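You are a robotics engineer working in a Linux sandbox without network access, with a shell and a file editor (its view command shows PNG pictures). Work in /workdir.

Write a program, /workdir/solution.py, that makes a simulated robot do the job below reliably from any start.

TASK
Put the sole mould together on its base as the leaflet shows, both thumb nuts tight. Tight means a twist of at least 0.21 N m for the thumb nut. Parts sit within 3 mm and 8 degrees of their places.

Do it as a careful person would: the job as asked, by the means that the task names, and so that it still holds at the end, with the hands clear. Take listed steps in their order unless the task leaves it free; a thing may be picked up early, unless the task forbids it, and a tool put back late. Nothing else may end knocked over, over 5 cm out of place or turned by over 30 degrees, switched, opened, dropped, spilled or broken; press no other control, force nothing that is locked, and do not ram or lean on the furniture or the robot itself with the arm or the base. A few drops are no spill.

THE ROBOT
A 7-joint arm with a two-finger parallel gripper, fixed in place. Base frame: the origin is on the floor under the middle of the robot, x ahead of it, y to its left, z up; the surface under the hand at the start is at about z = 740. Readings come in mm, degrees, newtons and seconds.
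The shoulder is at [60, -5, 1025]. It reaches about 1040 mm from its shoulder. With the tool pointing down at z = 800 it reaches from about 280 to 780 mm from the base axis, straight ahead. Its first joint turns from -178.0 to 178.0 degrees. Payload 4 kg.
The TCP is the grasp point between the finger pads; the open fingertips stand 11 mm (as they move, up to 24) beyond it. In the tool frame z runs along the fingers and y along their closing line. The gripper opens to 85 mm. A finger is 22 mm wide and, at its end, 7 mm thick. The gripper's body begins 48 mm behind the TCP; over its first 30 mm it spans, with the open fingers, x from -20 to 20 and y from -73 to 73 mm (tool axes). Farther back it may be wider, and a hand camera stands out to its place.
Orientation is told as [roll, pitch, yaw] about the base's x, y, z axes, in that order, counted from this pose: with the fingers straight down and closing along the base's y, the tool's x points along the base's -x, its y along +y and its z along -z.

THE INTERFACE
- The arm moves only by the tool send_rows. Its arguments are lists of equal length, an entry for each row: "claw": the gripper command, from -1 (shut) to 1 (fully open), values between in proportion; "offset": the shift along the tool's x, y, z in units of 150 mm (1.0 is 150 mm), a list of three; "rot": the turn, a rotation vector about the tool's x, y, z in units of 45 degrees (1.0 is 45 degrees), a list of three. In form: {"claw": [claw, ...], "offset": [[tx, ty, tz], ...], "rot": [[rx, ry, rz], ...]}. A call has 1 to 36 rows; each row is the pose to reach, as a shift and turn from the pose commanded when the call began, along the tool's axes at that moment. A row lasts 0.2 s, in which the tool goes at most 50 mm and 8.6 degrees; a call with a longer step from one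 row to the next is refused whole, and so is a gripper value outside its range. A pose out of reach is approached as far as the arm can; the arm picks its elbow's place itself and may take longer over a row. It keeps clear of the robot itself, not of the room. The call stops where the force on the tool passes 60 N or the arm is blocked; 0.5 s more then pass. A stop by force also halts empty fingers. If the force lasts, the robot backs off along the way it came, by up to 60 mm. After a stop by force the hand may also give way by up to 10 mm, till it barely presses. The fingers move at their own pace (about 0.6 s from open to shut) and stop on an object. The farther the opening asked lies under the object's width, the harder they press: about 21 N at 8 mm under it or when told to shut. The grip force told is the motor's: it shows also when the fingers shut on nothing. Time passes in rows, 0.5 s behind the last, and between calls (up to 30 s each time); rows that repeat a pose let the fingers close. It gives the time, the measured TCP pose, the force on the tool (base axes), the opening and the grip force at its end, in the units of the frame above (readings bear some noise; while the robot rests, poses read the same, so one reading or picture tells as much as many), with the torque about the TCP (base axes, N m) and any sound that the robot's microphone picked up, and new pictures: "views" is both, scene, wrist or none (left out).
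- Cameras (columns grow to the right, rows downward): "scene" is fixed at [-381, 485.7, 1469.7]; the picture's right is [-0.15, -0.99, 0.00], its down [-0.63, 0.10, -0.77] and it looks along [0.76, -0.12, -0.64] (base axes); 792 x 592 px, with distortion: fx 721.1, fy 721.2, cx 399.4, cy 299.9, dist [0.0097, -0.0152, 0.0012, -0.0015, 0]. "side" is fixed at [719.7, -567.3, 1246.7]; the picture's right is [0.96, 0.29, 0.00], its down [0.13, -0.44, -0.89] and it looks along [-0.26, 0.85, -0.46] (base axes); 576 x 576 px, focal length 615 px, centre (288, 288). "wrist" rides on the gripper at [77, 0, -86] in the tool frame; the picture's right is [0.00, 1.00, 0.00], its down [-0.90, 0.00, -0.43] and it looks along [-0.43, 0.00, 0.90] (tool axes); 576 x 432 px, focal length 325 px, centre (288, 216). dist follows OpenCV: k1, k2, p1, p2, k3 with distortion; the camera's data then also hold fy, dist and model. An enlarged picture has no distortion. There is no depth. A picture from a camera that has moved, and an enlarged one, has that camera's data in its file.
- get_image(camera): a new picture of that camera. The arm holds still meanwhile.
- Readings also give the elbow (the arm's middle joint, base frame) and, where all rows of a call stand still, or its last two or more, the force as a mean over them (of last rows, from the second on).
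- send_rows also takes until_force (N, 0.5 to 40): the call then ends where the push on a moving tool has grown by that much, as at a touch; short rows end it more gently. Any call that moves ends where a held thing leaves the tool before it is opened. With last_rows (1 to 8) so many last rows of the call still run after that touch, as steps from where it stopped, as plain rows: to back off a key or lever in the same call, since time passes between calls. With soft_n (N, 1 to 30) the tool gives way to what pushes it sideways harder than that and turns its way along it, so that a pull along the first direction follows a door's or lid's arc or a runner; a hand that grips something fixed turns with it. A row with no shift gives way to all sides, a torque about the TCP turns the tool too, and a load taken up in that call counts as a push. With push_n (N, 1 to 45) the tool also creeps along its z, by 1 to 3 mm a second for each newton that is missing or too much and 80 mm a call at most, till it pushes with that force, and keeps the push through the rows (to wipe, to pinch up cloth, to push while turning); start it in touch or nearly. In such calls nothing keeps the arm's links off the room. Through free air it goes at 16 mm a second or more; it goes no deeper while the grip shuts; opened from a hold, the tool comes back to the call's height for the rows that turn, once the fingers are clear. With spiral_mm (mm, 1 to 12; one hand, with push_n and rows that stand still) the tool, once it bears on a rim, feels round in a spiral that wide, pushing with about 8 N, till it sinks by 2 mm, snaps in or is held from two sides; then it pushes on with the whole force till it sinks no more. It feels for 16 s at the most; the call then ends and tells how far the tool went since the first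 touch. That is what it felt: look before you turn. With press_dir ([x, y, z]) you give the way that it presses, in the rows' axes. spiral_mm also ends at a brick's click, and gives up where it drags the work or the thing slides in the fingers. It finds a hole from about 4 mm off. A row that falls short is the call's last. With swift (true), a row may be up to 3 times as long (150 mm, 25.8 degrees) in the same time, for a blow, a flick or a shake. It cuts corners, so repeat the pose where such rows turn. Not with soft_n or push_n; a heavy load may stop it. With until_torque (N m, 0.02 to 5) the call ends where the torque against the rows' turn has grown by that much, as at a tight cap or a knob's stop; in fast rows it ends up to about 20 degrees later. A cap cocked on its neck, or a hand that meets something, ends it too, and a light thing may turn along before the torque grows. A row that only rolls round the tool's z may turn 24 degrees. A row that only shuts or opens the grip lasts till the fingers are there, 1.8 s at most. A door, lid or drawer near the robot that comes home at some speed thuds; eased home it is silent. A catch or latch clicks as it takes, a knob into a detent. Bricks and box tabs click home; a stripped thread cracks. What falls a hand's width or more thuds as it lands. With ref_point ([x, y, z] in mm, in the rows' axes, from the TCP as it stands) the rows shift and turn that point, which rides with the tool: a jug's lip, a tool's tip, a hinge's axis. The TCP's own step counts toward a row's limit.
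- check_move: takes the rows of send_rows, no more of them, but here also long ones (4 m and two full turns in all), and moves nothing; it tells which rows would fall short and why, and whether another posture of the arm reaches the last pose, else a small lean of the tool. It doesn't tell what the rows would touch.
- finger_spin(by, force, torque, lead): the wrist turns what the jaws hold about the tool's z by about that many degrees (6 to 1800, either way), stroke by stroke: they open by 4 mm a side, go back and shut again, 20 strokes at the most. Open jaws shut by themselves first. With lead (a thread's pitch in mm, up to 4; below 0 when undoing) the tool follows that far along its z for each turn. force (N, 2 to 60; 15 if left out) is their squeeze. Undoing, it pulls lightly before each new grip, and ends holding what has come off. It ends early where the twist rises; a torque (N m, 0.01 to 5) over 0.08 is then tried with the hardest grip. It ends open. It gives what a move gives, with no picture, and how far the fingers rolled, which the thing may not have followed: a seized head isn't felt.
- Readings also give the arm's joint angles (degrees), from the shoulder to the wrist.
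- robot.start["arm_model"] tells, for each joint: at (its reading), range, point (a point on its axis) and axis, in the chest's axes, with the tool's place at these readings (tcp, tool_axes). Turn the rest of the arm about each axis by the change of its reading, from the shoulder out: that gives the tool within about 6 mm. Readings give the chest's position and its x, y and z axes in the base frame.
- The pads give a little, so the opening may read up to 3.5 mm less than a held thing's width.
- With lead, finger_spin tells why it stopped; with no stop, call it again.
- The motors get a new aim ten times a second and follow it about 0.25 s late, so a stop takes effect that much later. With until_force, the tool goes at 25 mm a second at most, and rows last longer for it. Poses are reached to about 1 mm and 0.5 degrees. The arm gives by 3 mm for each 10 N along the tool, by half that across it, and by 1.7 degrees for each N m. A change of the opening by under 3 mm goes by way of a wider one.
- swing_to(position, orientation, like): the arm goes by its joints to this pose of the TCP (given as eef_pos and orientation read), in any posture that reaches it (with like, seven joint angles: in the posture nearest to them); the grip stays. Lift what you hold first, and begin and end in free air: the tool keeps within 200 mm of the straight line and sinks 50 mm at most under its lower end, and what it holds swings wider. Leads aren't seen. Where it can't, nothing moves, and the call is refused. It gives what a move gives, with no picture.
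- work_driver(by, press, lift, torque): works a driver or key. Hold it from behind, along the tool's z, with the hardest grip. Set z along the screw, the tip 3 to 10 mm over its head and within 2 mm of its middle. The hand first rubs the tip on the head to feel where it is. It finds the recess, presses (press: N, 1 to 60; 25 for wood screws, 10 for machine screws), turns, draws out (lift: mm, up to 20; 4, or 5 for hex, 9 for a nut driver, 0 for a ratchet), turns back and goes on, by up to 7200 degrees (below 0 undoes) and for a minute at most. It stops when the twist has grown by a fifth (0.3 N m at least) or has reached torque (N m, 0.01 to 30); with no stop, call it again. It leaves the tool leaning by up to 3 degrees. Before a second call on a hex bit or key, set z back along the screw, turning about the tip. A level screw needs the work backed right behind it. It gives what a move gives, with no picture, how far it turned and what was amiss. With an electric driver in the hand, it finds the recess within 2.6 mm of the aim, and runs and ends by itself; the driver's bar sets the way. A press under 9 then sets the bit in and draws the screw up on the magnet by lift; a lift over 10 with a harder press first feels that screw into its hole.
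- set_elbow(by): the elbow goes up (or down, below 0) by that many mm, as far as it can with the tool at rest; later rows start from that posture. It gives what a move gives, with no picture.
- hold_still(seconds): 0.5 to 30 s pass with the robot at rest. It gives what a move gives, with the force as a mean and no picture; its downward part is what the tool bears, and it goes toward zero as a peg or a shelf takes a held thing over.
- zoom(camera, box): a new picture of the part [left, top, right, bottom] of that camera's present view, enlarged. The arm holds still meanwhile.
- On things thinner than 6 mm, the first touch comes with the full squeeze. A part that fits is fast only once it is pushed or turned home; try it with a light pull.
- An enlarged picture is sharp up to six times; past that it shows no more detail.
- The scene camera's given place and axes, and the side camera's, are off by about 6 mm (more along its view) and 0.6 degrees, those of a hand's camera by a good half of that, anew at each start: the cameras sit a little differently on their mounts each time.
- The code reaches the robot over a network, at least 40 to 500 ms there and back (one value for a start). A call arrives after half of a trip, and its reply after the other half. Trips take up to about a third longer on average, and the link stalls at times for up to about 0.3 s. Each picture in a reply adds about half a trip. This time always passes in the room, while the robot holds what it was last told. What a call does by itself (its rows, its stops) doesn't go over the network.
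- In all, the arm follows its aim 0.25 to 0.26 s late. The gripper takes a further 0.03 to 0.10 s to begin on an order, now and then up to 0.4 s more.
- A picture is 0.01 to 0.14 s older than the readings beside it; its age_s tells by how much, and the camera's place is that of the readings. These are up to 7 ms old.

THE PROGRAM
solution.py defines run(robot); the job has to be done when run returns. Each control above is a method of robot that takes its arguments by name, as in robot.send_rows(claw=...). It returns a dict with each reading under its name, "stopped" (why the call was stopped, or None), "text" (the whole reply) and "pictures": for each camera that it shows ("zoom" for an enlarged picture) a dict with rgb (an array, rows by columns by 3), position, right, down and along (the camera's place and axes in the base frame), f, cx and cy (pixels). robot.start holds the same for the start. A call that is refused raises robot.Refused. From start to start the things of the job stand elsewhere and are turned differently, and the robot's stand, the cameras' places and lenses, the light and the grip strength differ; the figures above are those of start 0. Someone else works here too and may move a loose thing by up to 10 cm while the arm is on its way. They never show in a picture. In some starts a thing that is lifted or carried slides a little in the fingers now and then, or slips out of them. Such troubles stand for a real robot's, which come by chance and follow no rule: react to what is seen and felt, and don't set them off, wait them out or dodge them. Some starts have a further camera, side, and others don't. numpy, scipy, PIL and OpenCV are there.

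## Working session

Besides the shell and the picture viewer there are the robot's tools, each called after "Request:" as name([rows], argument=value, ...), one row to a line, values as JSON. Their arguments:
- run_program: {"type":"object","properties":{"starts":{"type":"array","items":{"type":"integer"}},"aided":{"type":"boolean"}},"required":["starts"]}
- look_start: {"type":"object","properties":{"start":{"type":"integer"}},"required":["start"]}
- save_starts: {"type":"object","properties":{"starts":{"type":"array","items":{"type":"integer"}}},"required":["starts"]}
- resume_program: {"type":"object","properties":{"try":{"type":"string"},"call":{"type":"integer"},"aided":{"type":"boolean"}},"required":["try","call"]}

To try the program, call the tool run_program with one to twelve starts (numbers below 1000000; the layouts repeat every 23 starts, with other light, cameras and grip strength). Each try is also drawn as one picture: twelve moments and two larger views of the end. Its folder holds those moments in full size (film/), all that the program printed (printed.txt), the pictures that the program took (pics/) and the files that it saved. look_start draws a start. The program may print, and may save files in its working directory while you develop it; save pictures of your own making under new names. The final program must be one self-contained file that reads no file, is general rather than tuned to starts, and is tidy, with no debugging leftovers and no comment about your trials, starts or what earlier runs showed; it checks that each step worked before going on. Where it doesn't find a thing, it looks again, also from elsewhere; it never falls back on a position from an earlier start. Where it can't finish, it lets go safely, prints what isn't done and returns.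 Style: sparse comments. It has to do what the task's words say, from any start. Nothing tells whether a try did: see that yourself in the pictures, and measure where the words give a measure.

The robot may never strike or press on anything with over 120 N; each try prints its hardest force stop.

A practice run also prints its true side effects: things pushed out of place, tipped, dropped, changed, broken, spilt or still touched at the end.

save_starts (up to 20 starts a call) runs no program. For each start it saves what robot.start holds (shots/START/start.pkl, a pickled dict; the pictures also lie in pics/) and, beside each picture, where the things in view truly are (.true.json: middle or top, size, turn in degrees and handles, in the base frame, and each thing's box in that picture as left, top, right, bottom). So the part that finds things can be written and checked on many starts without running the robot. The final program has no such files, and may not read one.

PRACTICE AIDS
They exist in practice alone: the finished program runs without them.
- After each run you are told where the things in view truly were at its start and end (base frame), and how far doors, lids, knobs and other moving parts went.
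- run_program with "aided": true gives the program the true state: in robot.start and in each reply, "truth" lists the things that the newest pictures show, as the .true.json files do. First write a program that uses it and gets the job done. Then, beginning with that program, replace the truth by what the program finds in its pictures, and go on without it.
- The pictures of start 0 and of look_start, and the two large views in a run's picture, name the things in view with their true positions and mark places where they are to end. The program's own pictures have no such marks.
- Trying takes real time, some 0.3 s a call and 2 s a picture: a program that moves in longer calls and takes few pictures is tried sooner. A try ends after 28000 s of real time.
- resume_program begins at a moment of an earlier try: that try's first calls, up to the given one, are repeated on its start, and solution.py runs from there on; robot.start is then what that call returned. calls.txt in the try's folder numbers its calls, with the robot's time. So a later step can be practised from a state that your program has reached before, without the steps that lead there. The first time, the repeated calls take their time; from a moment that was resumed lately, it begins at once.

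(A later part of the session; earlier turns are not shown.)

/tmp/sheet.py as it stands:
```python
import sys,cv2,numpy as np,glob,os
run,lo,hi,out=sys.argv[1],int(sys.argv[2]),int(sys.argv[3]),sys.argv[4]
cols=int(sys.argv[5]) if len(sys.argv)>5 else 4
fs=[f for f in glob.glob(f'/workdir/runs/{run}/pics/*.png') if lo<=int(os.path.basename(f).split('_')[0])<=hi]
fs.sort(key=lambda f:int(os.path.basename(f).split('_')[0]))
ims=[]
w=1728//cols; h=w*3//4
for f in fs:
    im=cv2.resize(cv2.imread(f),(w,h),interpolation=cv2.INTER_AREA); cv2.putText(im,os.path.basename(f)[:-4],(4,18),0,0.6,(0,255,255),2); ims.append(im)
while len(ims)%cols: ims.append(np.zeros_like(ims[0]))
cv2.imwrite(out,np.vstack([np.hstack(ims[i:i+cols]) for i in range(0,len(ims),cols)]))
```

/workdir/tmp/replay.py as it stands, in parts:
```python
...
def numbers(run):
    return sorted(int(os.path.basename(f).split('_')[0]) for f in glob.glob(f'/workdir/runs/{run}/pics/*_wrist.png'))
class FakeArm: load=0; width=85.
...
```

Request:
run_program(starts=[215,216,217,218,220,221,222,223,224,225,226,227])

```text
start 215: the program ran to its end; ended at 1133 s after 686 calls; force stops 0; side effects: none; picture: runs/045_start215/film.png
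truly, at the start (base frame, mm): mould base middle [495.0, 427.0, 776.0], turned -22.0 degrees; heel insert middle [540.0, 168.0, 746.0], turned -64.0 degrees; waist insert middle [478.0, 204.0, 746.0], turned 130.0 degrees; ball insert middle [258.0, 457.0, 746.0], turned -128.0 degrees; toe insert middle [391.0, 282.0, 746.0], turned -113.0 degrees; heel core middle [283.0, 652.0, 744.0], turned -48.0 degrees; size plug middle [275.0, 704.0, 750.0], turned -12.0 degrees; guide pin middle [647.0, 260.0, 769.0], turned -42.0 degrees; guide pin middle [684.0, 227.0, 769.0], turned -42.0 degrees; guide pin middle [721.0, 193.0, 769.0], turned -42.0 degrees; guide pin middle [758.0, 159.0, 769.0], turned -42.0 degrees; side frame middle [334.0, 577.0, 752.0], turned -125.0 degrees; side frame middle [344.0, 792.0, 752.0], turned 95.0 degrees; mould lid middle [830.0, 294.0, 752.0], turned -66.0 degrees; sprue bush middle [698.0, -22.0, 753.0], turned -116.0 degrees; washer middle [632.0, 207.0, 769.0], turned -42.0 degrees
truly, at the end (base frame, mm): mould base middle [495.0, 427.0, 776.0], turned -22.0 degrees; heel insert middle [444.0, 446.0, 766.0], turned -23.0 degrees; waist insert middle [480.0, 429.0, 766.0], turned -22.0 degrees; ball insert middle [516.0, 419.0, 766.0], turned -23.0 degrees; toe insert middle [549.0, 407.0, 766.0], turned -22.0 degrees; heel core middle [445.0, 446.0, 776.0], turned 157.0 degrees; size plug middle [481.0, 430.0, 770.0], turned -138.0 degrees; guide pin middle [413.0, 422.0, 771.0], turned -18.0 degrees; guide pin middle [440.0, 489.0, 770.0], turned -6.0 degrees; guide pin middle [550.0, 366.0, 771.0], turned -79.0 degrees; guide pin middle [577.0, 432.0, 770.0], turned -81.0 degrees; side frame middle [486.0, 404.0,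 772.0], turned -22.0 degrees; side frame middle [504.0, 450.0, 772.0], turned -22.0 degrees; mould lid middle [495.0, 428.0, 796.0], turned -22.0 degrees; sprue bush middle [494.0, 428.0, 806.0], turned 42.0 degrees; washer middle [399.0, 467.0, 794.0], turned -119.0 degrees
Trying again: the fingers missed the heel insert.
The mould is together; the thumb nuts hold 0.43 and 0.39 N m.

start 216: the program ran to its end; ended at 1213 s after 699 calls; force stops 0; side effects: none; picture: runs/045_start216/film.png
truly, at the start (base frame, mm): mould base middle [477.0, 393.0, 776.0], turned -133.0 degrees; heel insert middle [470.0, 150.0, 746.0], turned 165.0 degrees; waist insert middle [391.0, 47.0, 746.0], turned 113.0 degrees; ball insert middle [318.0, 438.0, 746.0], turned -154.0 degrees; toe insert middle [171.0, 356.0, 746.0], turned -149.0 degrees; heel core middle [344.0, 512.0, 744.0], turned 142.0 degrees; size plug middle [352.0, 111.0, 750.0], turned -95.0 degrees; guide pin middle [602.0, 113.0, 769.0], turned -53.0 degrees; guide pin middle [632.0, 73.0, 769.0], turned -53.0 degrees; guide pin middle [661.0, 33.0, 769.0], turned -53.0 degrees; guide pin middle [691.0, -7.0, 769.0], turned -53.0 degrees; side frame middle [134.0, 569.0, 752.0], turned 119.0 degrees; side frame middle [395.0, 680.0, 752.0], turned -149.0 degrees; mould lid middle [694.0, 244.0, 752.0], turned 158.0 degrees; sprue bush middle [546.0, -54.0, 753.0], turned 59.0 degrees; washer middle [577.0, 63.0, 769.0], turned -53.0 degrees
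truly, at the end (base frame, mm): mould base middle [477.0, 393.0, 776.0], turned -133.0 degrees; heel insert middle [513.0, 434.0, 766.0], turned -133.0 degrees; waist insert middle [485.0, 406.0, 766.0], turned -133.0 degrees; ball insert middle [462.0, 376.0, 766.0], turned -133.0 degrees; toe insert middle [439.0, 350.0, 766.0], turned -133.0 degrees; heel core middle [512.0, 433.0, 776.0], turned 46.0 degrees; size plug middle [485.0, 406.0, 770.0], turned 117.0 degrees; guide pin middle [502.0, 471.0, 770.0], turned 174.0 degrees; guide pin middle [554.0, 422.0, 770.0], turned -173.0 degrees; guide pin middle [400.0, 364.0, 770.0], turned -173.0 degrees; guide pin middle [452.0, 314.0, 770.0], turned -173.0 degrees; side frame middle [459.0, 410.0, 772.0], turned -133.0 degrees; side frame middle [495.0, 376.0, 772.0], turned -133.0 degrees; mould lid middle [477.0, 393.0, 796.0], turned -133.0 degrees; sprue bush middle [478.0, 393.0, 806.0], turned 106.0 degrees; washer middle [548.0, 468.0, 794.0], turned 9.0 degrees
Trying again: the fingers missed the waist insert.
Trying again: the part slipped out of the fingers.
The mould is together; the thumb nuts hold 0.52 and 0.33 N m.

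start 217: the program ran to its end; ended at 1277 s after 711 calls; force stops 0; side effects: none; picture: runs/045_start217/film.png
truly, at the start (base frame, mm): mould base middle [495.0, 361.0, 776.0], turned -46.0 degrees; heel insert middle [387.0, 540.0, 746.0], turned -133.0 degrees; waist insert middle [511.0, 95.0, 746.0], turned 94.0 degrees; ball insert middle [421.0, 225.0, 746.0], turned -79.0 degrees; toe insert middle [473.0, 634.0, 746.0], turned -124.0 degrees; heel core middle [446.0, 143.0, 744.0], turned 142.0 degrees; size plug middle [408.0, 312.0, 750.0], turned 43.0 degrees; guide pin middle [665.0, 170.0, 769.0], turned -47.0 degrees; guide pin middle [699.0, 133.0, 769.0], turned -47.0 degrees; guide pin middle [732.0, 96.0, 769.0], turned -47.0 degrees; guide pin middle [766.0, 59.0, 769.0], turned -47.0 degrees; side frame middle [220.0, 573.0, 752.0], turned -25.0 degrees; side frame middle [146.0, 494.0, 752.0], turned 141.0 degrees; mould lid middle [783.0, 216.0, 752.0], turned -46.0 degrees; sprue bush middle [552.0, 161.0, 753.0], turned -101.0 degrees; washer middle [645.0, 117.0, 769.0], turned -47.0 degrees
truly, at the end (base frame, mm): mould base middle [495.0, 361.0, 776.0], turned -46.0 degrees; heel insert middle [457.0, 400.0, 766.0], turned -46.0 degrees; waist insert middle [483.0, 370.0, 766.0], turned -46.0 degrees; ball insert middle [511.0, 346.0, 766.0], turned -46.0 degrees; toe insert middle [537.0, 321.0, 766.0], turned -47.0 degrees; heel core middle [457.0, 399.0, 776.0], turned 134.0 degrees; size plug middle [484.0, 370.0, 770.0], turned 42.0 degrees; guide pin middle [418.0, 391.0, 770.0], turned -19.0 degrees; guide pin middle [471.0, 440.0, 770.0], turned -32.0 degrees; guide pin middle [521.0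, 283.0, 770.0], turned -19.0 degrees; guide pin middle [573.0, 332.0, 770.0], turned -92.0 degrees; side frame middle [478.0, 345.0, 772.0], turned -46.0 degrees; side frame middle [515.0, 378.0, 772.0], turned -47.0 degrees; mould lid middle [496.0, 361.0, 796.0], turned -47.0 degrees; sprue bush middle [496.0, 362.0, 806.0], turned 33.0 degrees; washer middle [424.0, 437.0, 794.0], turned -101.0 degrees
The mould is together; the thumb nuts hold 0.47 and 0.58 N m.

start 218: the program ran to its end; ended at 1164 s after 648 calls; force stops 0; side effects: none; picture: runs/045_start218/film.png
truly, at the start (base frame, mm): mould base middle [508.0, 402.0, 776.0], turned -135.0 degrees; heel insert middle [306.0, 393.0, 746.0], turned -56.0 degrees; waist insert middle [529.0, 46.0, 746.0], turned 58.0 degrees; ball insert middle [321.0, 272.0, 746.0], turned 173.0 degrees; toe insert middle [603.0, 311.0, 746.0], turned 20.0 degrees; heel core middle [457.0, 598.0, 744.0], turned -72.0 degrees; size plug middle [417.0, 456.0, 750.0], turned -133.0 degrees; guide pin middle [521.0, 240.0, 769.0], turned -38.0 degrees; guide pin middle [560.0, 209.0, 769.0], turned -38.0 degrees; guide pin middle [600.0, 179.0, 769.0], turned -38.0 degrees; guide pin middle [639.0, 148.0, 769.0], turned -38.0 degrees; side frame middle [270.0, 567.0, 752.0], turned 141.0 degrees; side frame middle [344.0, 614.0, 752.0], turned -43.0 degrees; mould lid middle [771.0, 212.0, 752.0], turned -68.0 degrees; sprue bush middle [459.0, 143.0, 753.0], turned 170.0 degrees; washer middle [510.0, 185.0, 769.0], turned -38.0 degrees
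truly, at the end (base frame, mm): mould base middle [508.0, 402.0, 776.0], turned -135.0 degrees; heel insert middle [545.0, 442.0, 766.0], turned -135.0 degrees; waist insert middle [517.0, 415.0, 766.0], turned -135.0 degrees; ball insert middle [492.0, 386.0, 766.0], turned -135.0 degrees; toe insert middle [469.0, 360.0, 766.0], turned -135.0 degrees; heel core middle [545.0, 441.0, 776.0], turned -135.0 degrees; size plug middle [518.0, 415.0, 770.0], turned 44.0 degrees; guide pin middle [536.0, 480.0, 770.0], turned 174.0 degrees; guide pin middle [586.0, 429.0, 770.0], turned 0.0 degrees; guide pin middle [431.0, 376.0, 770.0], turned -174.0 degrees; guide pin middle [481.0, 325.0, 770.0], turned -175.0 degrees; side frame middle [492.0, 420.0, 772.0], turned -135.0 degrees; side frame middle [526.0, 386.0, 772.0], turned -135.0 degrees; mould lid middle [509.0, 403.0, 796.0], turned 45.0 degrees; sprue bush middle [508.0, 403.0, 806.0], turned 35.0 degrees; washer middle [582.0, 475.0, 794.0], turned -53.0 degrees
Trying again: the part slipped out of the fingers.
The mould is together; the thumb nuts hold 0.36 and 0.32 N m.

start 220: the program ran to its end; ended at 1199 s after 694 calls; force stops 0; side effects: none; picture: runs/045_start220/film.png
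truly, at the start (base frame, mm): mould base middle [436.0, 511.0, 776.0], turned 96.0 degrees; heel insert middle [216.0, 583.0, 746.0], turned 169.0 degrees; waist insert middle [420.0, 257.0, 746.0], turned 41.0 degrees; ball insert middle [235.0, 354.0, 746.0], turned -10.0 degrees; toe insert middle [436.0, 173.0, 746.0], turned -82.0 degrees; heel core middle [147.0, 528.0, 744.0], turned -145.0 degrees; size plug middle [363.0, 669.0, 750.0], turned 142.0 degrees; guide pin middle [542.0, 315.0, 769.0], turned -38.0 degrees; guide pin middle [581.0, 284.0, 769.0], turned -38.0 degrees; guide pin middle [620.0, 253.0, 769.0], turned -38.0 degrees; guide pin middle [660.0, 223.0, 769.0], turned -38.0 degrees; side frame middle [45.0, 610.0, 752.0], turned 39.0 degrees; side frame middle [280.0, 738.0, 752.0], turned 177.0 degrees; mould lid middle [700.0, 345.0, 752.0], turned 130.0 degrees; sprue bush middle [255.0, 426.0, 753.0], turned -123.0 degrees; washer middle [530.0, 261.0, 769.0], turned -38.0 degrees
truly, at the end (base frame, mm): mould base middle [436.0, 511.0, 776.0], turned 96.0 degrees; heel insert middle [443.0, 457.0, 766.0], turned 96.0 degrees; waist insert middle [441.0, 496.0, 766.0], turned 96.0 degrees; ball insert middle [434.0, 533.0, 766.0], turned 96.0 degrees; toe insert middle [428.0, 568.0, 766.0], turned 96.0 degrees; heel core middle [443.0, 458.0, 776.0], turned -84.0 degrees; size plug middle [440.0, 496.0, 770.0], turned 81.0 degrees; guide pin middle [479.0, 441.0, 770.0], turned 46.0 degrees; guide pin middle [407.0, 434.0, 770.0], turned 46.0 degrees; guide pin middle [464.0, 588.0, 770.0], turned 73.0 degrees; guide pin middle [392.0, 581.0, 770.0], turned 55.0 degrees; side frame middle [460.0, 513.0, 772.0], turned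 96.0 degrees; side frame middle [412.0, 509.0, 772.0], turned 96.0 degrees; mould lid middle [436.0, 510.0, 796.0], turned 96.0 degrees; sprue bush middle [435.0, 511.0, 806.0], turned -88.0 degrees; washer middle [446.0, 408.0, 794.0], turned -62.0 degrees
The mould is together; the thumb nuts hold 0.36 and 0.33 N m.

start 221: the program ran to its end; ended at 1320 s after 672 calls; force stops 0; side effects: none; picture: runs/045_start221/film.png
truly, at the start (base frame, mm): mould base middle [466.0, 315.0, 776.0], turned -40.0 degrees; heel insert middle [237.0, 284.0, 746.0], turned 1.0 degrees; waist insert middle [425.0, 186.0, 746.0], turned -19.0 degrees; ball insert middle [238.0, 487.0, 746.0], turned 157.0 degrees; toe insert middle [360.0, 231.0, 746.0], turned -84.0 degrees; heel core middle [295.0, 618.0, 744.0], turned -68.0 degrees; size plug middle [378.0, 501.0, 750.0], turned -155.0 degrees; guide pin middle [487.0, 72.0, 769.0], turned -46.0 degrees; guide pin middle [522.0, 36.0, 769.0], turned -46.0 degrees; guide pin middle [557.0, 0.0, 769.0], turned -46.0 degrees; guide pin middle [592.0, -36.0, 769.0], turned -46.0 degrees; side frame middle [73.0, 597.0, 752.0], turned 45.0 degrees; side frame middle [541.0, 446.0, 752.0], turned 141.0 degrees; mould lid middle [725.0, 186.0, 752.0], turned -70.0 degrees; sprue bush middle [673.0, 12.0, 753.0], turned -64.0 degrees; washer middle [469.0, 19.0, 769.0], turned -46.0 degrees
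truly, at the end (base frame, mm): mould base middle [466.0, 315.0, 776.0], turned -40.0 degrees; heel insert middle [423.0, 349.0, 766.0], turned -40.0 degrees; waist insert middle [452.0, 322.0, 766.0], turned -40.0 degrees; ball insert middle [483.0, 301.0, 766.0], turned -40.0 degrees; toe insert middle [511.0, 280.0, 766.0], turned -41.0 degrees; heel core middle [424.0, 348.0, 776.0], turned 140.0 degrees; size plug middle [453.0, 324.0, 770.0], turned -175.0 degrees; guide pin middle [386.0, 335.0, 770.0], turned -11.0 degrees; guide pin middle [432.0, 390.0, 770.0], turned 5.0 degrees; guide pin middle [499.0, 240.0, 770.0], turned -11.0 degrees; guide pin middle [546.0, 295.0, 770.0], turned -11.0 degrees; side frame middle [451.0, 296.0, 772.0], turned -40.0 degrees; side frame middle [482.0, 334.0, 772.0], turned -40.0 degrees; mould lid middle [466.0, 315.0, 796.0], turned 140.0 degrees; sprue bush middle [466.0, 314.0, 806.0], turned -44.0 degrees; washer middle [387.0, 383.0, 794.0], turned -123.0 degrees
The mould is together; the thumb nuts hold 0.41 and 0.39 N m.

start 222: the program ran to its end; ended at 1141 s after 632 calls; force stops 0; side effects: none; picture: runs/045_start222/film.png
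truly, at the start (base frame, mm): mould base middle [509.0, 410.0, 776.0], turned -45.0 degrees; heel insert middle [304.0, 357.0, 746.0], turned 114.0 degrees; waist insert middle [469.0, 253.0, 746.0], turned -26.0 degrees; ball insert middle [386.0, 334.0, 746.0], turned -118.0 degrees; toe insert middle [680.0, 397.0, 746.0], turned 115.0 degrees; heel core middle [616.0, 482.0, 744.0], turned 34.0 degrees; size plug middle [400.0, 521.0, 750.0], turned 135.0 degrees; guide pin middle [588.0, 208.0, 769.0], turned -27.0 degrees; guide pin middle [632.0, 185.0, 769.0], turned -27.0 degrees; guide pin middle [677.0, 162.0, 769.0], turned -27.0 degrees; guide pin middle [722.0, 140.0, 769.0], turned -27.0 degrees; side frame middle [370.0, 581.0, 752.0], turned 35.0 degrees; side frame middle [282.0, 726.0, 752.0], turned -34.0 degrees; mould lid middle [796.0, 264.0, 752.0], turned -49.0 degrees; sprue bush middle [701.0, -41.0, 753.0], turned 106.0 degrees; washer middle [587.0, 152.0, 769.0], turned -27.0 degrees
truly, at the end (base frame, mm): mould base middle [509.0, 410.0, 776.0], turned -45.0 degrees; heel insert middle [469.0, 448.0, 766.0], turned -45.0 degrees; waist insert middle [496.0, 418.0, 766.0], turned -45.0 degrees; ball insert middle [525.0, 395.0, 766.0], turned -45.0 degrees; toe insert middle [552.0, 370.0, 766.0], turned -45.0 degrees; heel core middle [469.0, 447.0, 776.0], turned -45.0 degrees; guide pin middle [431.0, 437.0, 770.0], turned 3.0 degrees; guide pin middle [482.0, 488.0, 770.0], turned 3.0 degrees; guide pin middle [536.0, 332.0, 770.0], turned -12.0 degrees; guide pin middle [587.0, 383.0, 770.0], turned 18.0 degrees; side frame middle [492.0, 392.0, 772.0], turned -45.0 degrees; side frame middle [526.0, 427.0, 772.0],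 turned -45.0 degrees; mould lid middle [509.0, 410.0, 796.0], turned -45.0 degrees; sprue bush middle [508.0, 410.0, 806.0], turned -119.0 degrees; washer middle [436.0, 484.0, 794.0], turned -114.0 degrees; washer middle [582.0, 337.0, 794.0], turned -140.0 degrees
The mould is together; the thumb nuts hold 0.44 and 0.33 N m.

start 223: the program ran to its end; ended at 1179 s after 655 calls; force stops 0; side effects: none; picture: runs/045_start223/film.png
truly, at the start (base frame, mm): mould base middle [480.0, 339.0, 776.0], turned -72.0 degrees; heel insert middle [466.0, 107.0, 746.0], turned 131.0 degrees; waist insert middle [422.0, 156.0, 746.0], turned 115.0 degrees; ball insert middle [341.0, 568.0, 746.0], turned 159.0 degrees; toe insert middle [612.0, 452.0, 746.0], turned -105.0 degrees; heel core middle [400.0, 613.0, 744.0], turned -4.0 degrees; size plug middle [252.0, 550.0, 750.0], turned 134.0 degrees; guide pin middle [613.0, 154.0, 769.0], turned -40.0 degrees; guide pin middle [651.0, 122.0, 769.0], turned -40.0 degrees; guide pin middle [689.0, 89.0, 769.0], turned -40.0 degrees; guide pin middle [728.0, 57.0, 769.0], turned -40.0 degrees; side frame middle [242.0, 697.0, 752.0], turned -157.0 degrees; side frame middle [221.0, 480.0, 752.0], turned -31.0 degrees; mould lid middle [845.0, 144.0, 752.0], turned -23.0 degrees; sprue bush middle [548.0, 7.0, 753.0], turned -130.0 degrees; washer middle [600.0, 100.0, 769.0], turned -40.0 degrees
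truly, at the end (base frame, mm): mould base middle [480.0, 339.0, 776.0], turned -72.0 degrees; heel insert middle [461.0, 391.0, 766.0], turned -72.0 degrees; waist insert middle [472.0, 352.0, 766.0], turned -72.0 degrees; ball insert middle [487.0, 318.0, 766.0], turned -72.0 degrees; toe insert middle [500.0, 284.0, 766.0], turned -72.0 degrees; heel core middle [461.0, 390.0, 776.0], turned -72.0 degrees; size plug middle [473.0, 352.0, 770.0], turned 102.0 degrees; guide pin middle [422.0, 398.0, 770.0], turned -6.0 degrees; guide pin middle [491.0, 420.0, 770.0], turned -6.0 degrees; guide pin middle [468.0, 257.0, 770.0], turned -5.0 degrees; guide pin middle [537.0, 280.0, 770.0], turned -6.0 degrees; side frame middle [456.0, 331.0, 772.0], turned -72.0 degrees; side frame middle [503.0, 347.0, 772.0], turned -72.0 degrees; mould lid middle [479.0, 339.0, 796.0], turned 108.0 degrees; sprue bush middle [479.0, 339.0, 806.0], turned -22.0 degrees; washer middle [448.0, 438.0, 794.0], turned -125.0 degrees
Trying again: the fingers missed the waist insert.
The mould is together; the thumb nuts hold 0.35 and 0.34 N m.

start 224: the program ran to its end; ended at 1232 s after 729 calls; force stops 0; side effects: none; picture: runs/045_start224/film.png
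truly, at the start (base frame, mm): mould base middle [439.0, 370.0, 776.0], turned 111.0 degrees; heel insert middle [453.0, 24.0, 746.0], turned 148.0 degrees; waist insert middle [335.0, 152.0, 746.0], turned -161.0 degrees; ball insert middle [128.0, 445.0, 746.0], turned -115.0 degrees; toe insert middle [206.0, 372.0, 746.0], turned -81.0 degrees; heel core middle [84.0, 401.0, 744.0], turned 30.0 degrees; size plug middle [436.0, 161.0, 750.0], turned -29.0 degrees; guide pin middle [640.0, 121.0, 769.0], turned -75.0 degrees; guide pin middle [653.0, 73.0, 769.0], turned -75.0 degrees; guide pin middle [666.0, 25.0, 769.0], turned -75.0 degrees; guide pin middle [680.0, -23.0, 769.0], turned -75.0 degrees; side frame middle [239.0, 559.0, 752.0], turned -54.0 degrees; side frame middle [350.0, 691.0, 752.0], turned 75.0 degrees; mould lid middle [806.0, 204.0, 752.0], turned 101.0 degrees; sprue bush middle [380.0, 214.0, 753.0], turned -178.0 degrees; washer middle [598.0, 84.0, 769.0], turned -75.0 degrees
truly, at the end (base frame, mm): mould base middle [439.0, 369.0, 776.0], turned 111.0 degrees; heel insert middle [460.0, 319.0, 766.0], turned 111.0 degrees; waist insert middle [447.0, 357.0, 766.0], turned 111.0 degrees; ball insert middle [431.0, 390.0, 766.0], turned 111.0 degrees; toe insert middle [416.0, 423.0, 766.0], turned 111.0 degrees; heel core middle [460.0, 320.0, 776.0], turned 111.0 degrees; size plug middle [446.0, 357.0, 770.0], turned 67.0 degrees; guide pin middle [499.0, 314.0, 770.0], turned 36.0 degrees; guide pin middle [432.0, 288.0, 770.0], turned 36.0 degrees; guide pin middle [446.0, 452.0, 771.0], turned 51.0 degrees; guide pin middle [379.0, 426.0, 770.0], turned 53.0 degrees; side frame middle [462.0, 378.0, 772.0], turned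 111.0 degrees; side frame middle [416.0, 362.0, 772.0], turned 111.0 degrees; mould lid middle [440.0, 369.0, 796.0], turned 111.0 degrees; sprue bush middle [441.0, 369.0, 806.0], turned -82.0 degrees; washer middle [475.0, 272.0, 794.0], turned -44.0 degrees
Trying again: the fingers missed the waist insert.
The mould is together; the thumb nuts hold 0.33 and 0.33 N m.

start 225: the program ran to its end; ended at 1435 s after 662 calls; force stops 0; side effects: none; picture: runs/045_start225/film.png
truly, at the start (base frame, mm): mould base middle [553.0, 428.0, 776.0], turned 111.0 degrees; heel insert middle [231.0, 357.0, 746.0], turned 81.0 degrees; waist insert middle [506.0, 106.0, 746.0], turned 58.0 degrees; ball insert middle [108.0, 458.0, 746.0], turned 19.0 degrees; toe insert middle [187.0, 541.0, 746.0], turned -121.0 degrees; heel core middle [164.0, 646.0, 744.0], turned 142.0 degrees; size plug middle [324.0, 454.0, 750.0], turned 59.0 degrees; guide pin middle [610.0, 216.0, 769.0], turned -43.0 degrees; guide pin middle [647.0, 182.0, 769.0], turned -43.0 degrees; guide pin middle [684.0, 148.0, 769.0], turned -43.0 degrees; guide pin middle [721.0, 115.0, 769.0], turned -43.0 degrees; side frame middle [265.0, 562.0, 752.0], turned -45.0 degrees; side frame middle [283.0, 684.0, 752.0], turned -35.0 degrees; mould lid middle [799.0, 233.0, 752.0], turned -32.0 degrees; sprue bush middle [712.0, -14.0, 753.0], turned -93.0 degrees; washer middle [595.0, 162.0, 769.0], turned -43.0 degrees
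truly, at the end (base frame, mm): mould base middle [553.0, 428.0, 776.0], turned 111.0 degrees; heel insert middle [575.0, 378.0, 766.0], turned 111.0 degrees; waist insert middle [561.0, 416.0, 766.0], turned 111.0 degrees; ball insert middle [545.0, 449.0, 766.0], turned 111.0 degrees; toe insert middle [530.0, 481.0, 766.0], turned 111.0 degrees; heel core middle [574.0, 379.0, 776.0], turned 111.0 degrees; size plug middle [559.0, 416.0, 770.0], turned 126.0 degrees; guide pin middle [613.0, 373.0, 770.0], turned 69.0 degrees; guide pin middle [546.0, 346.0, 770.0], turned 68.0 degrees; guide pin middle [559.0, 511.0, 770.0], turned 84.0 degrees; guide pin middle [492.0, 484.0, 770.0], turned 67.0 degrees; side frame middle [576.0, 438.0, 772.0], turned 111.0 degrees; side frame middle [529.0, 419.0, 772.0], turned 111.0 degrees; mould lid middle [553.0, 429.0, 796.0], turned 111.0 degrees; sprue bush middle [553.0, 429.0, 806.0], turned 18.0 degrees; washer middle [590.0, 332.0, 794.0], turned -47.0 degrees
The mould is together; the thumb nuts hold 0.36 and 0.34 N m.

start 226: the program ran to its end; ended at 1113 s after 575 calls; force stops 0; side effects: sm nut0 on the floor; picture: runs/045_start226/film.png
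truly, at the start (base frame, mm): mould base middle [487.0, 541.0, 776.0], turned 48.0 degrees; heel insert middle [273.0, 513.0, 746.0], turned -80.0 degrees; waist insert middle [304.0, 374.0, 746.0], turned 50.0 degrees; ball insert middle [414.0, 731.0, 746.0], turned -124.0 degrees; toe insert middle [540.0, 373.0, 746.0], turned -50.0 degrees; heel core middle [400.0, 644.0, 744.0], turned -154.0 degrees; size plug middle [228.0, 593.0, 750.0], turned 168.0 degrees; guide pin middle [568.0, 289.0, 769.0], turned -47.0 degrees; guide pin middle [602.0, 253.0, 769.0], turned -47.0 degrees; guide pin middle [637.0, 216.0, 769.0], turned -47.0 degrees; guide pin middle [671.0, 180.0, 769.0], turned -47.0 degrees; side frame middle [285.0, 742.0, 752.0], turned -120.0 degrees; side frame middle [97.0, 770.0, 752.0], turned 24.0 degrees; mould lid middle [739.0, 331.0, 752.0], turned -53.0 degrees; sprue bush middle [390.0, 377.0, 753.0], turned -129.0 degrees; washer middle [549.0, 236.0, 769.0], turned -47.0 degrees
truly, at the end (base frame, mm): mould base middle [487.0, 541.0, 776.0], turned 48.0 degrees; heel insert middle [452.0, 499.0, 766.0], turned 49.0 degrees; waist insert middle [480.0, 528.0, 766.0], turned 48.0 degrees; ball insert middle [501.0, 557.0, 766.0], turned 48.0 degrees; toe insert middle [524.0, 585.0, 766.0], turned 48.0 degrees; heel core middle [453.0, 499.0, 776.0], turned -132.0 degrees; size plug middle [479.0, 528.0, 770.0], turned -146.0 degrees; guide pin middle [464.0, 462.0, 771.0], turned -14.0 degrees; guide pin middle [411.0, 510.0, 771.0], turned -25.0 degrees; guide pin middle [563.0, 572.0, 771.0], turned 62.0 degrees; guide pin middle [509.0, 620.0, 771.0], turned 62.0 degrees; side frame middle [505.0, 525.0, 772.0],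 turned 48.0 degrees; side frame middle [469.0, 557.0, 772.0], turned 48.0 degrees; mould lid middle [487.0, 542.0, 796.0], turned 48.0 degrees; sprue bush middle [486.0, 542.0, 806.0], turned -19.0 degrees; washer middle [418.0, 464.0, 794.0], turned -119.0 degrees
Trying again: the part slipped out of the fingers.
Trying again: the part slipped out of the fingers.
Trying again: the part slipped out of the fingers.
Trying again: the part slipped out of the fingers.
Giving up: the thumb nut was not found.
Not done: putting in the thumb nut, tightening the thumb nuts.

start 227: the program ran to its end; ended at 1362 s after 744 calls; force stops 0; side effects: none; picture: runs/045_start227/film.png
truly, at the start (base frame, mm): mould base middle [538.0, 445.0, 776.0], turned -44.0 degrees; heel insert middle [385.0, 374.0, 746.0], turned 8.0 degrees; waist insert middle [771.0, 224.0, 746.0], turned -18.0 degrees; ball insert middle [359.0, 456.0, 746.0], turned -2.0 degrees; toe insert middle [647.0, 577.0, 746.0], turned 5.0 degrees; heel core middle [479.0, 280.0, 744.0], turned 24.0 degrees; size plug middle [391.0, 532.0, 750.0], turned 55.0 degrees; guide pin middle [635.0, 199.0, 769.0], turned -35.0 degrees; guide pin middle [676.0, 170.0, 769.0], turned -35.0 degrees; guide pin middle [717.0, 141.0, 769.0], turned -35.0 degrees; guide pin middle [758.0, 112.0, 769.0], turned -35.0 degrees; side frame middle [275.0, 771.0, 752.0], turned -114.0 degrees; side frame middle [367.0, 642.0, 752.0], turned 17.0 degrees; mould lid middle [841.0, 336.0, 752.0], turned -37.0 degrees; sprue bush middle [761.0, 188.0, 753.0], turned -122.0 degrees; washer middle [627.0, 144.0, 769.0], turned -35.0 degrees
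truly, at the end (base frame, mm): mould base middle [538.0, 445.0, 776.0], turned -44.0 degrees; heel insert middle [497.0, 482.0, 766.0], turned -44.0 degrees; waist insert middle [525.0, 453.0, 766.0], turned -44.0 degrees; ball insert middle [554.0, 430.0, 766.0], turned -45.0 degrees; toe insert middle [581.0, 407.0, 766.0], turned -44.0 degrees; heel core middle [498.0, 481.0, 776.0], turned -44.0 degrees; size plug middle [526.0, 454.0, 770.0], turned 41.0 degrees; guide pin middle [460.0, 470.0, 770.0], turned -25.0 degrees; guide pin middle [510.0, 523.0, 770.0], turned 148.0 degrees; guide pin middle [566.0, 368.0, 770.0], turned -22.0 degrees; guide pin middle [617.0, 420.0, 770.0], turned -33.0 degrees; side frame middle [521.0, 427.0, 772.0], turned -44.0 degrees; side frame middle [556.0, 463.0, 772.0], turned -44.0 degrees; mould lid middle [539.0, 445.0, 796.0], turned -44.0 degrees; sprue bush middle [539.0, 445.0, 806.0], turned -55.0 degrees; washer middle [463.0, 517.0, 794.0], turned -115.0 degrees
Trying again: the sprue bush is not where it was.
The mould is together; the thumb nuts hold 0.44 and 0.32 N m.
```

```bash
cd /workdir; ls runs/045_start222/pics/*.png | sed 's/.*\///; s/_wrist.png//' | tr '\n' ' ' | cut -c1-500; python3 /tmp/sheet.py 045_start222 140 325 /workdir/tmp/s.png 5
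```

```text
000_scene.png 000_side.png 000 002 005 007 010 012 015 017 019 023 026 028 032 035 037 040 046 060 063 070 082 084 091 102 105 112 123 126 132 143 145 151 162 164 170 181 183 189 200 202 207 218 220 226 237 239 244 256 260 265 274 279 291 293 298 309 311 317 327 329 335 345 347 353 363 365 371 383 387 397 406 416 425 435 444 454 463 473 482 486 492 502 506 515 525 534 543 553 562 572 581 590 600 609 618 624 645 654 663 669 681 
```

View /workdir/tmp/s.png

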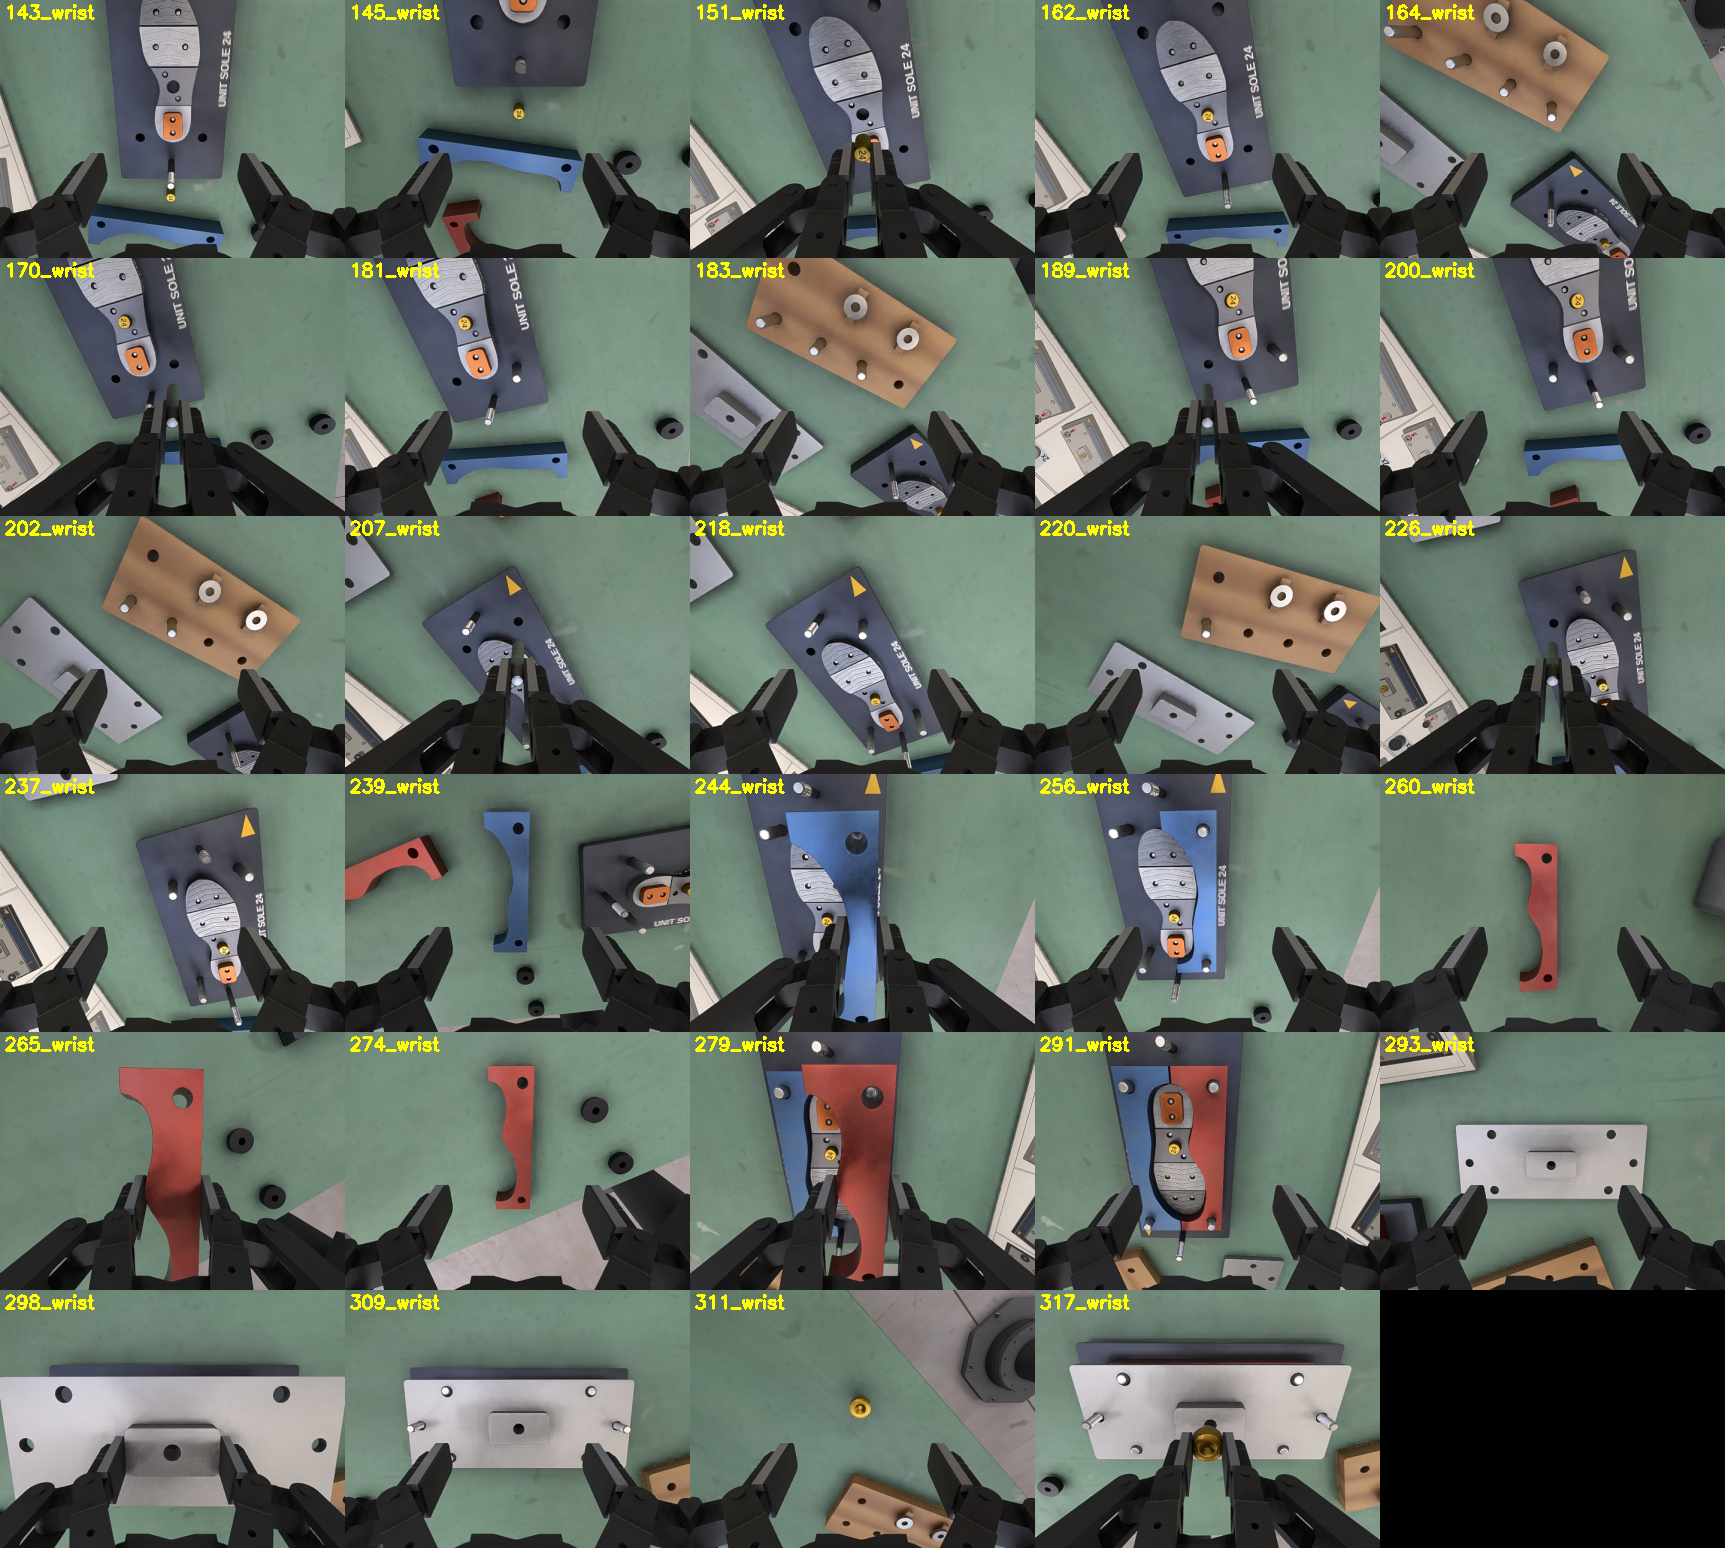

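View /workdir/runs/045_start226/film.png

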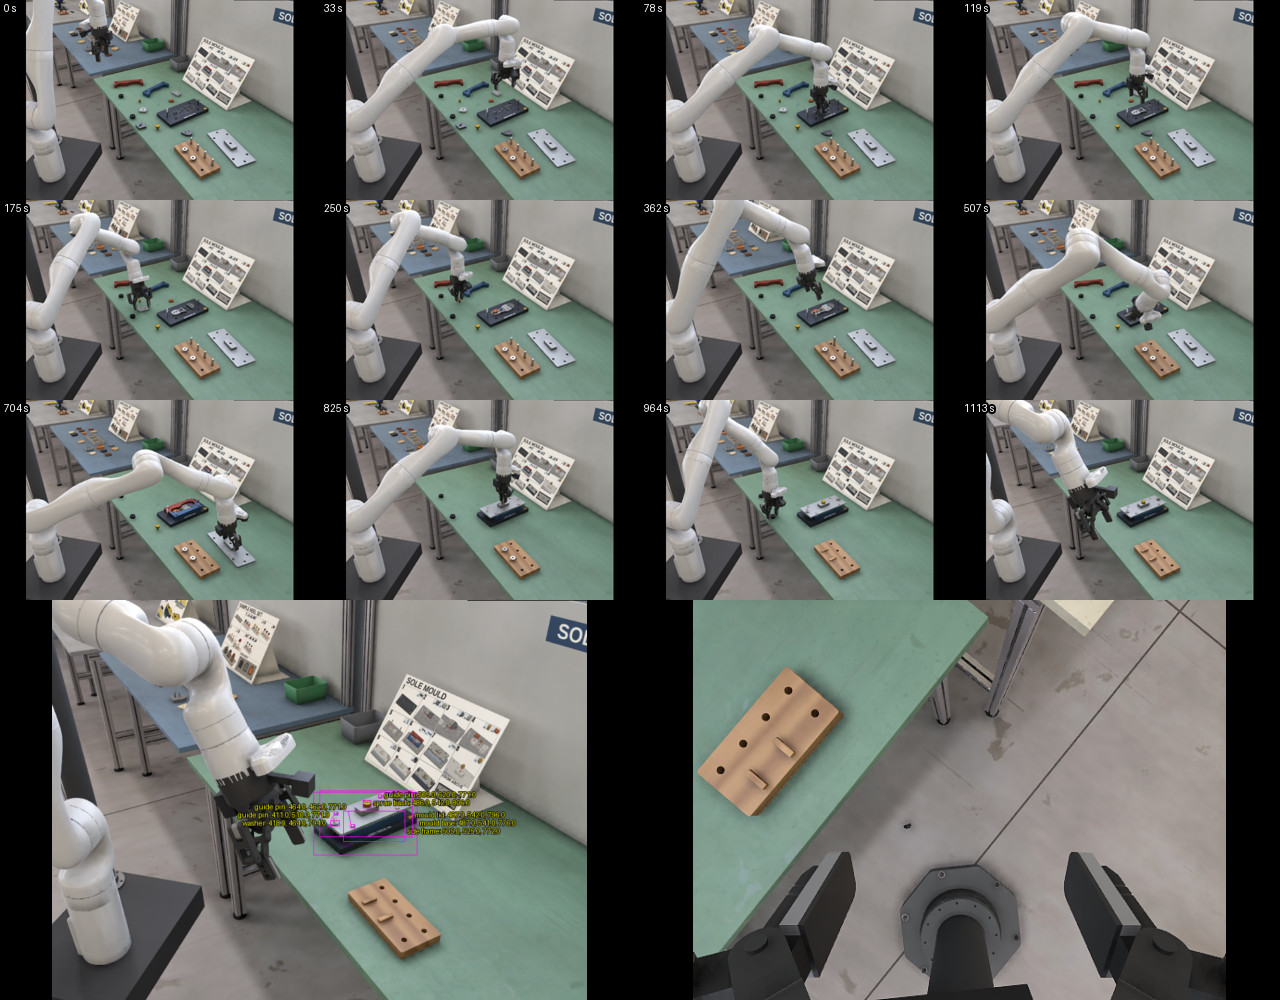

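```bash
cd /workdir; python3 - <<'E'
import cv2,numpy as np
ims=[]
for s in (215,216,217,218,220,221,222,223,224,225,226,227):
    im=cv2.imread(f'runs/045_start{s}/film.png'); a=np.hstack([im[600:,52:588],im[600:,692:1228]]); a=cv2.resize(a,None,fx=.8,fy=.8,interpolation=cv2.INTER_AREA); cv2.putText(a,str(s),(5,25),0,.9,(0,255,255),2); ims.append(a)
cv2.imwrite('tmp/a.png',np.vstack([np.hstack(ims[i:i+2]) for i in range(0,12,2)]))
E
tail -95 runs/045_start226/calls.txt | head -40 | tr '\n' ';'; ls runs/045_start226/pics/*wrist.png | sed 's/.*\///; s/_wrist.png//' | tail -36 | tr '\n' ' '
```

```text
481 907.6 s send_rows;482 908.8 s send_rows;483 910.1 s send_rows;484 911.7 s send_rows;485 912.8 s send_rows;486 914.3 s send_rows;487 914.5 s get_image;488 919.0 s send_rows;489 919.2 s get_image;490 922.9 s send_rows;491 923.1 s get_image;492 926.5 s send_rows;493 927.8 s send_rows;494 931.7 s send_rows;495 933.0 s send_rows;496 939.0 s send_rows;497 939.2 s get_image;498 940.7 s send_rows;499 941.8 s send_rows;500 942.9 s send_rows;501 949.1 s send_rows;502 950.2 s send_rows;503 951.5 s send_rows;504 953.0 s send_rows;505 954.1 s send_rows;506 955.6 s send_rows;507 955.8 s get_image;508 959.1 s send_rows;509 959.3 s get_image;510 960.8 s send_rows;511 964.5 s send_rows;512 965.8 s send_rows;513 968.4 s send_rows;514 969.5 s send_rows;515 971.2 s send_rows;516 972.9 s send_rows;517 973.1 s get_image;518 976.2 s send_rows;519 976.4 s get_image;520 979.4 s send_rows;529 539 542 544 550 560 562 571 573 575 577 579 581 583 585 587 589 591 593 595 598 600 602 604 606 608 610 612 614 616 618 620 622 624 626 628 
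```

View /workdir/tmp/a.png

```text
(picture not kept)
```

```bash
cd /workdir; cmp solution.py dev/clean_v2.py && cmp solution.py runs/045_start227/solution.py && echo "same as tested"; grep -nE "open\(|pickle|truth|note|imread|np\.load|import " solution.py; python3 /tmp/sheet.py 045_start226 560 583 /workdir/tmp/s.png 3; cat runs/045_start*/printed.txt | sort | uniq -c | sort -rn
```

```text
same as tested
2:from copy import copy
3:from functools import lru_cache
4:from itertools import islice, product
6:import cv2
7:import numpy as np
8:from scipy.optimize import least_squares
9:from scipy.spatial import cKDTree
10:from scipy.spatial.transform import Rotation
      6 Trying again: the part slipped out of the fingers.
      3 Trying again: the fingers missed the waist insert.
      1 Trying again: the sprue bush is not where it was.
      1 Trying again: the fingers missed the heel insert.
      1 The mould is together; the thumb nuts hold 0.52 and 0.33 N m.
      1 The mould is together; the thumb nuts hold 0.47 and 0.58 N m.
      1 The mould is together; the thumb nuts hold 0.44 and 0.33 N m.
      1 The mould is together; the thumb nuts hold 0.44 and 0.32 N m.
      1 The mould is together; the thumb nuts hold 0.43 and 0.39 N m.
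      1 The mould is together; the thumb nuts hold 0.41 and 0.39 N m.
      1 The mould is together; the thumb nuts hold 0.36 and 0.34 N m.
      1 The mould is together; the thumb nuts hold 0.36 and 0.33 N m.
      1 The mould is together; the thumb nuts hold 0.36 and 0.32 N m.
      1 The mould is together; the thumb nuts hold 0.35 and 0.34 N m.
      1 The mould is together; the thumb nuts hold 0.33 and 0.33 N m.
      1 Not done: putting in the thumb nut, tightening the thumb nuts.
      1 Giving up: the thumb nut was not found.
```

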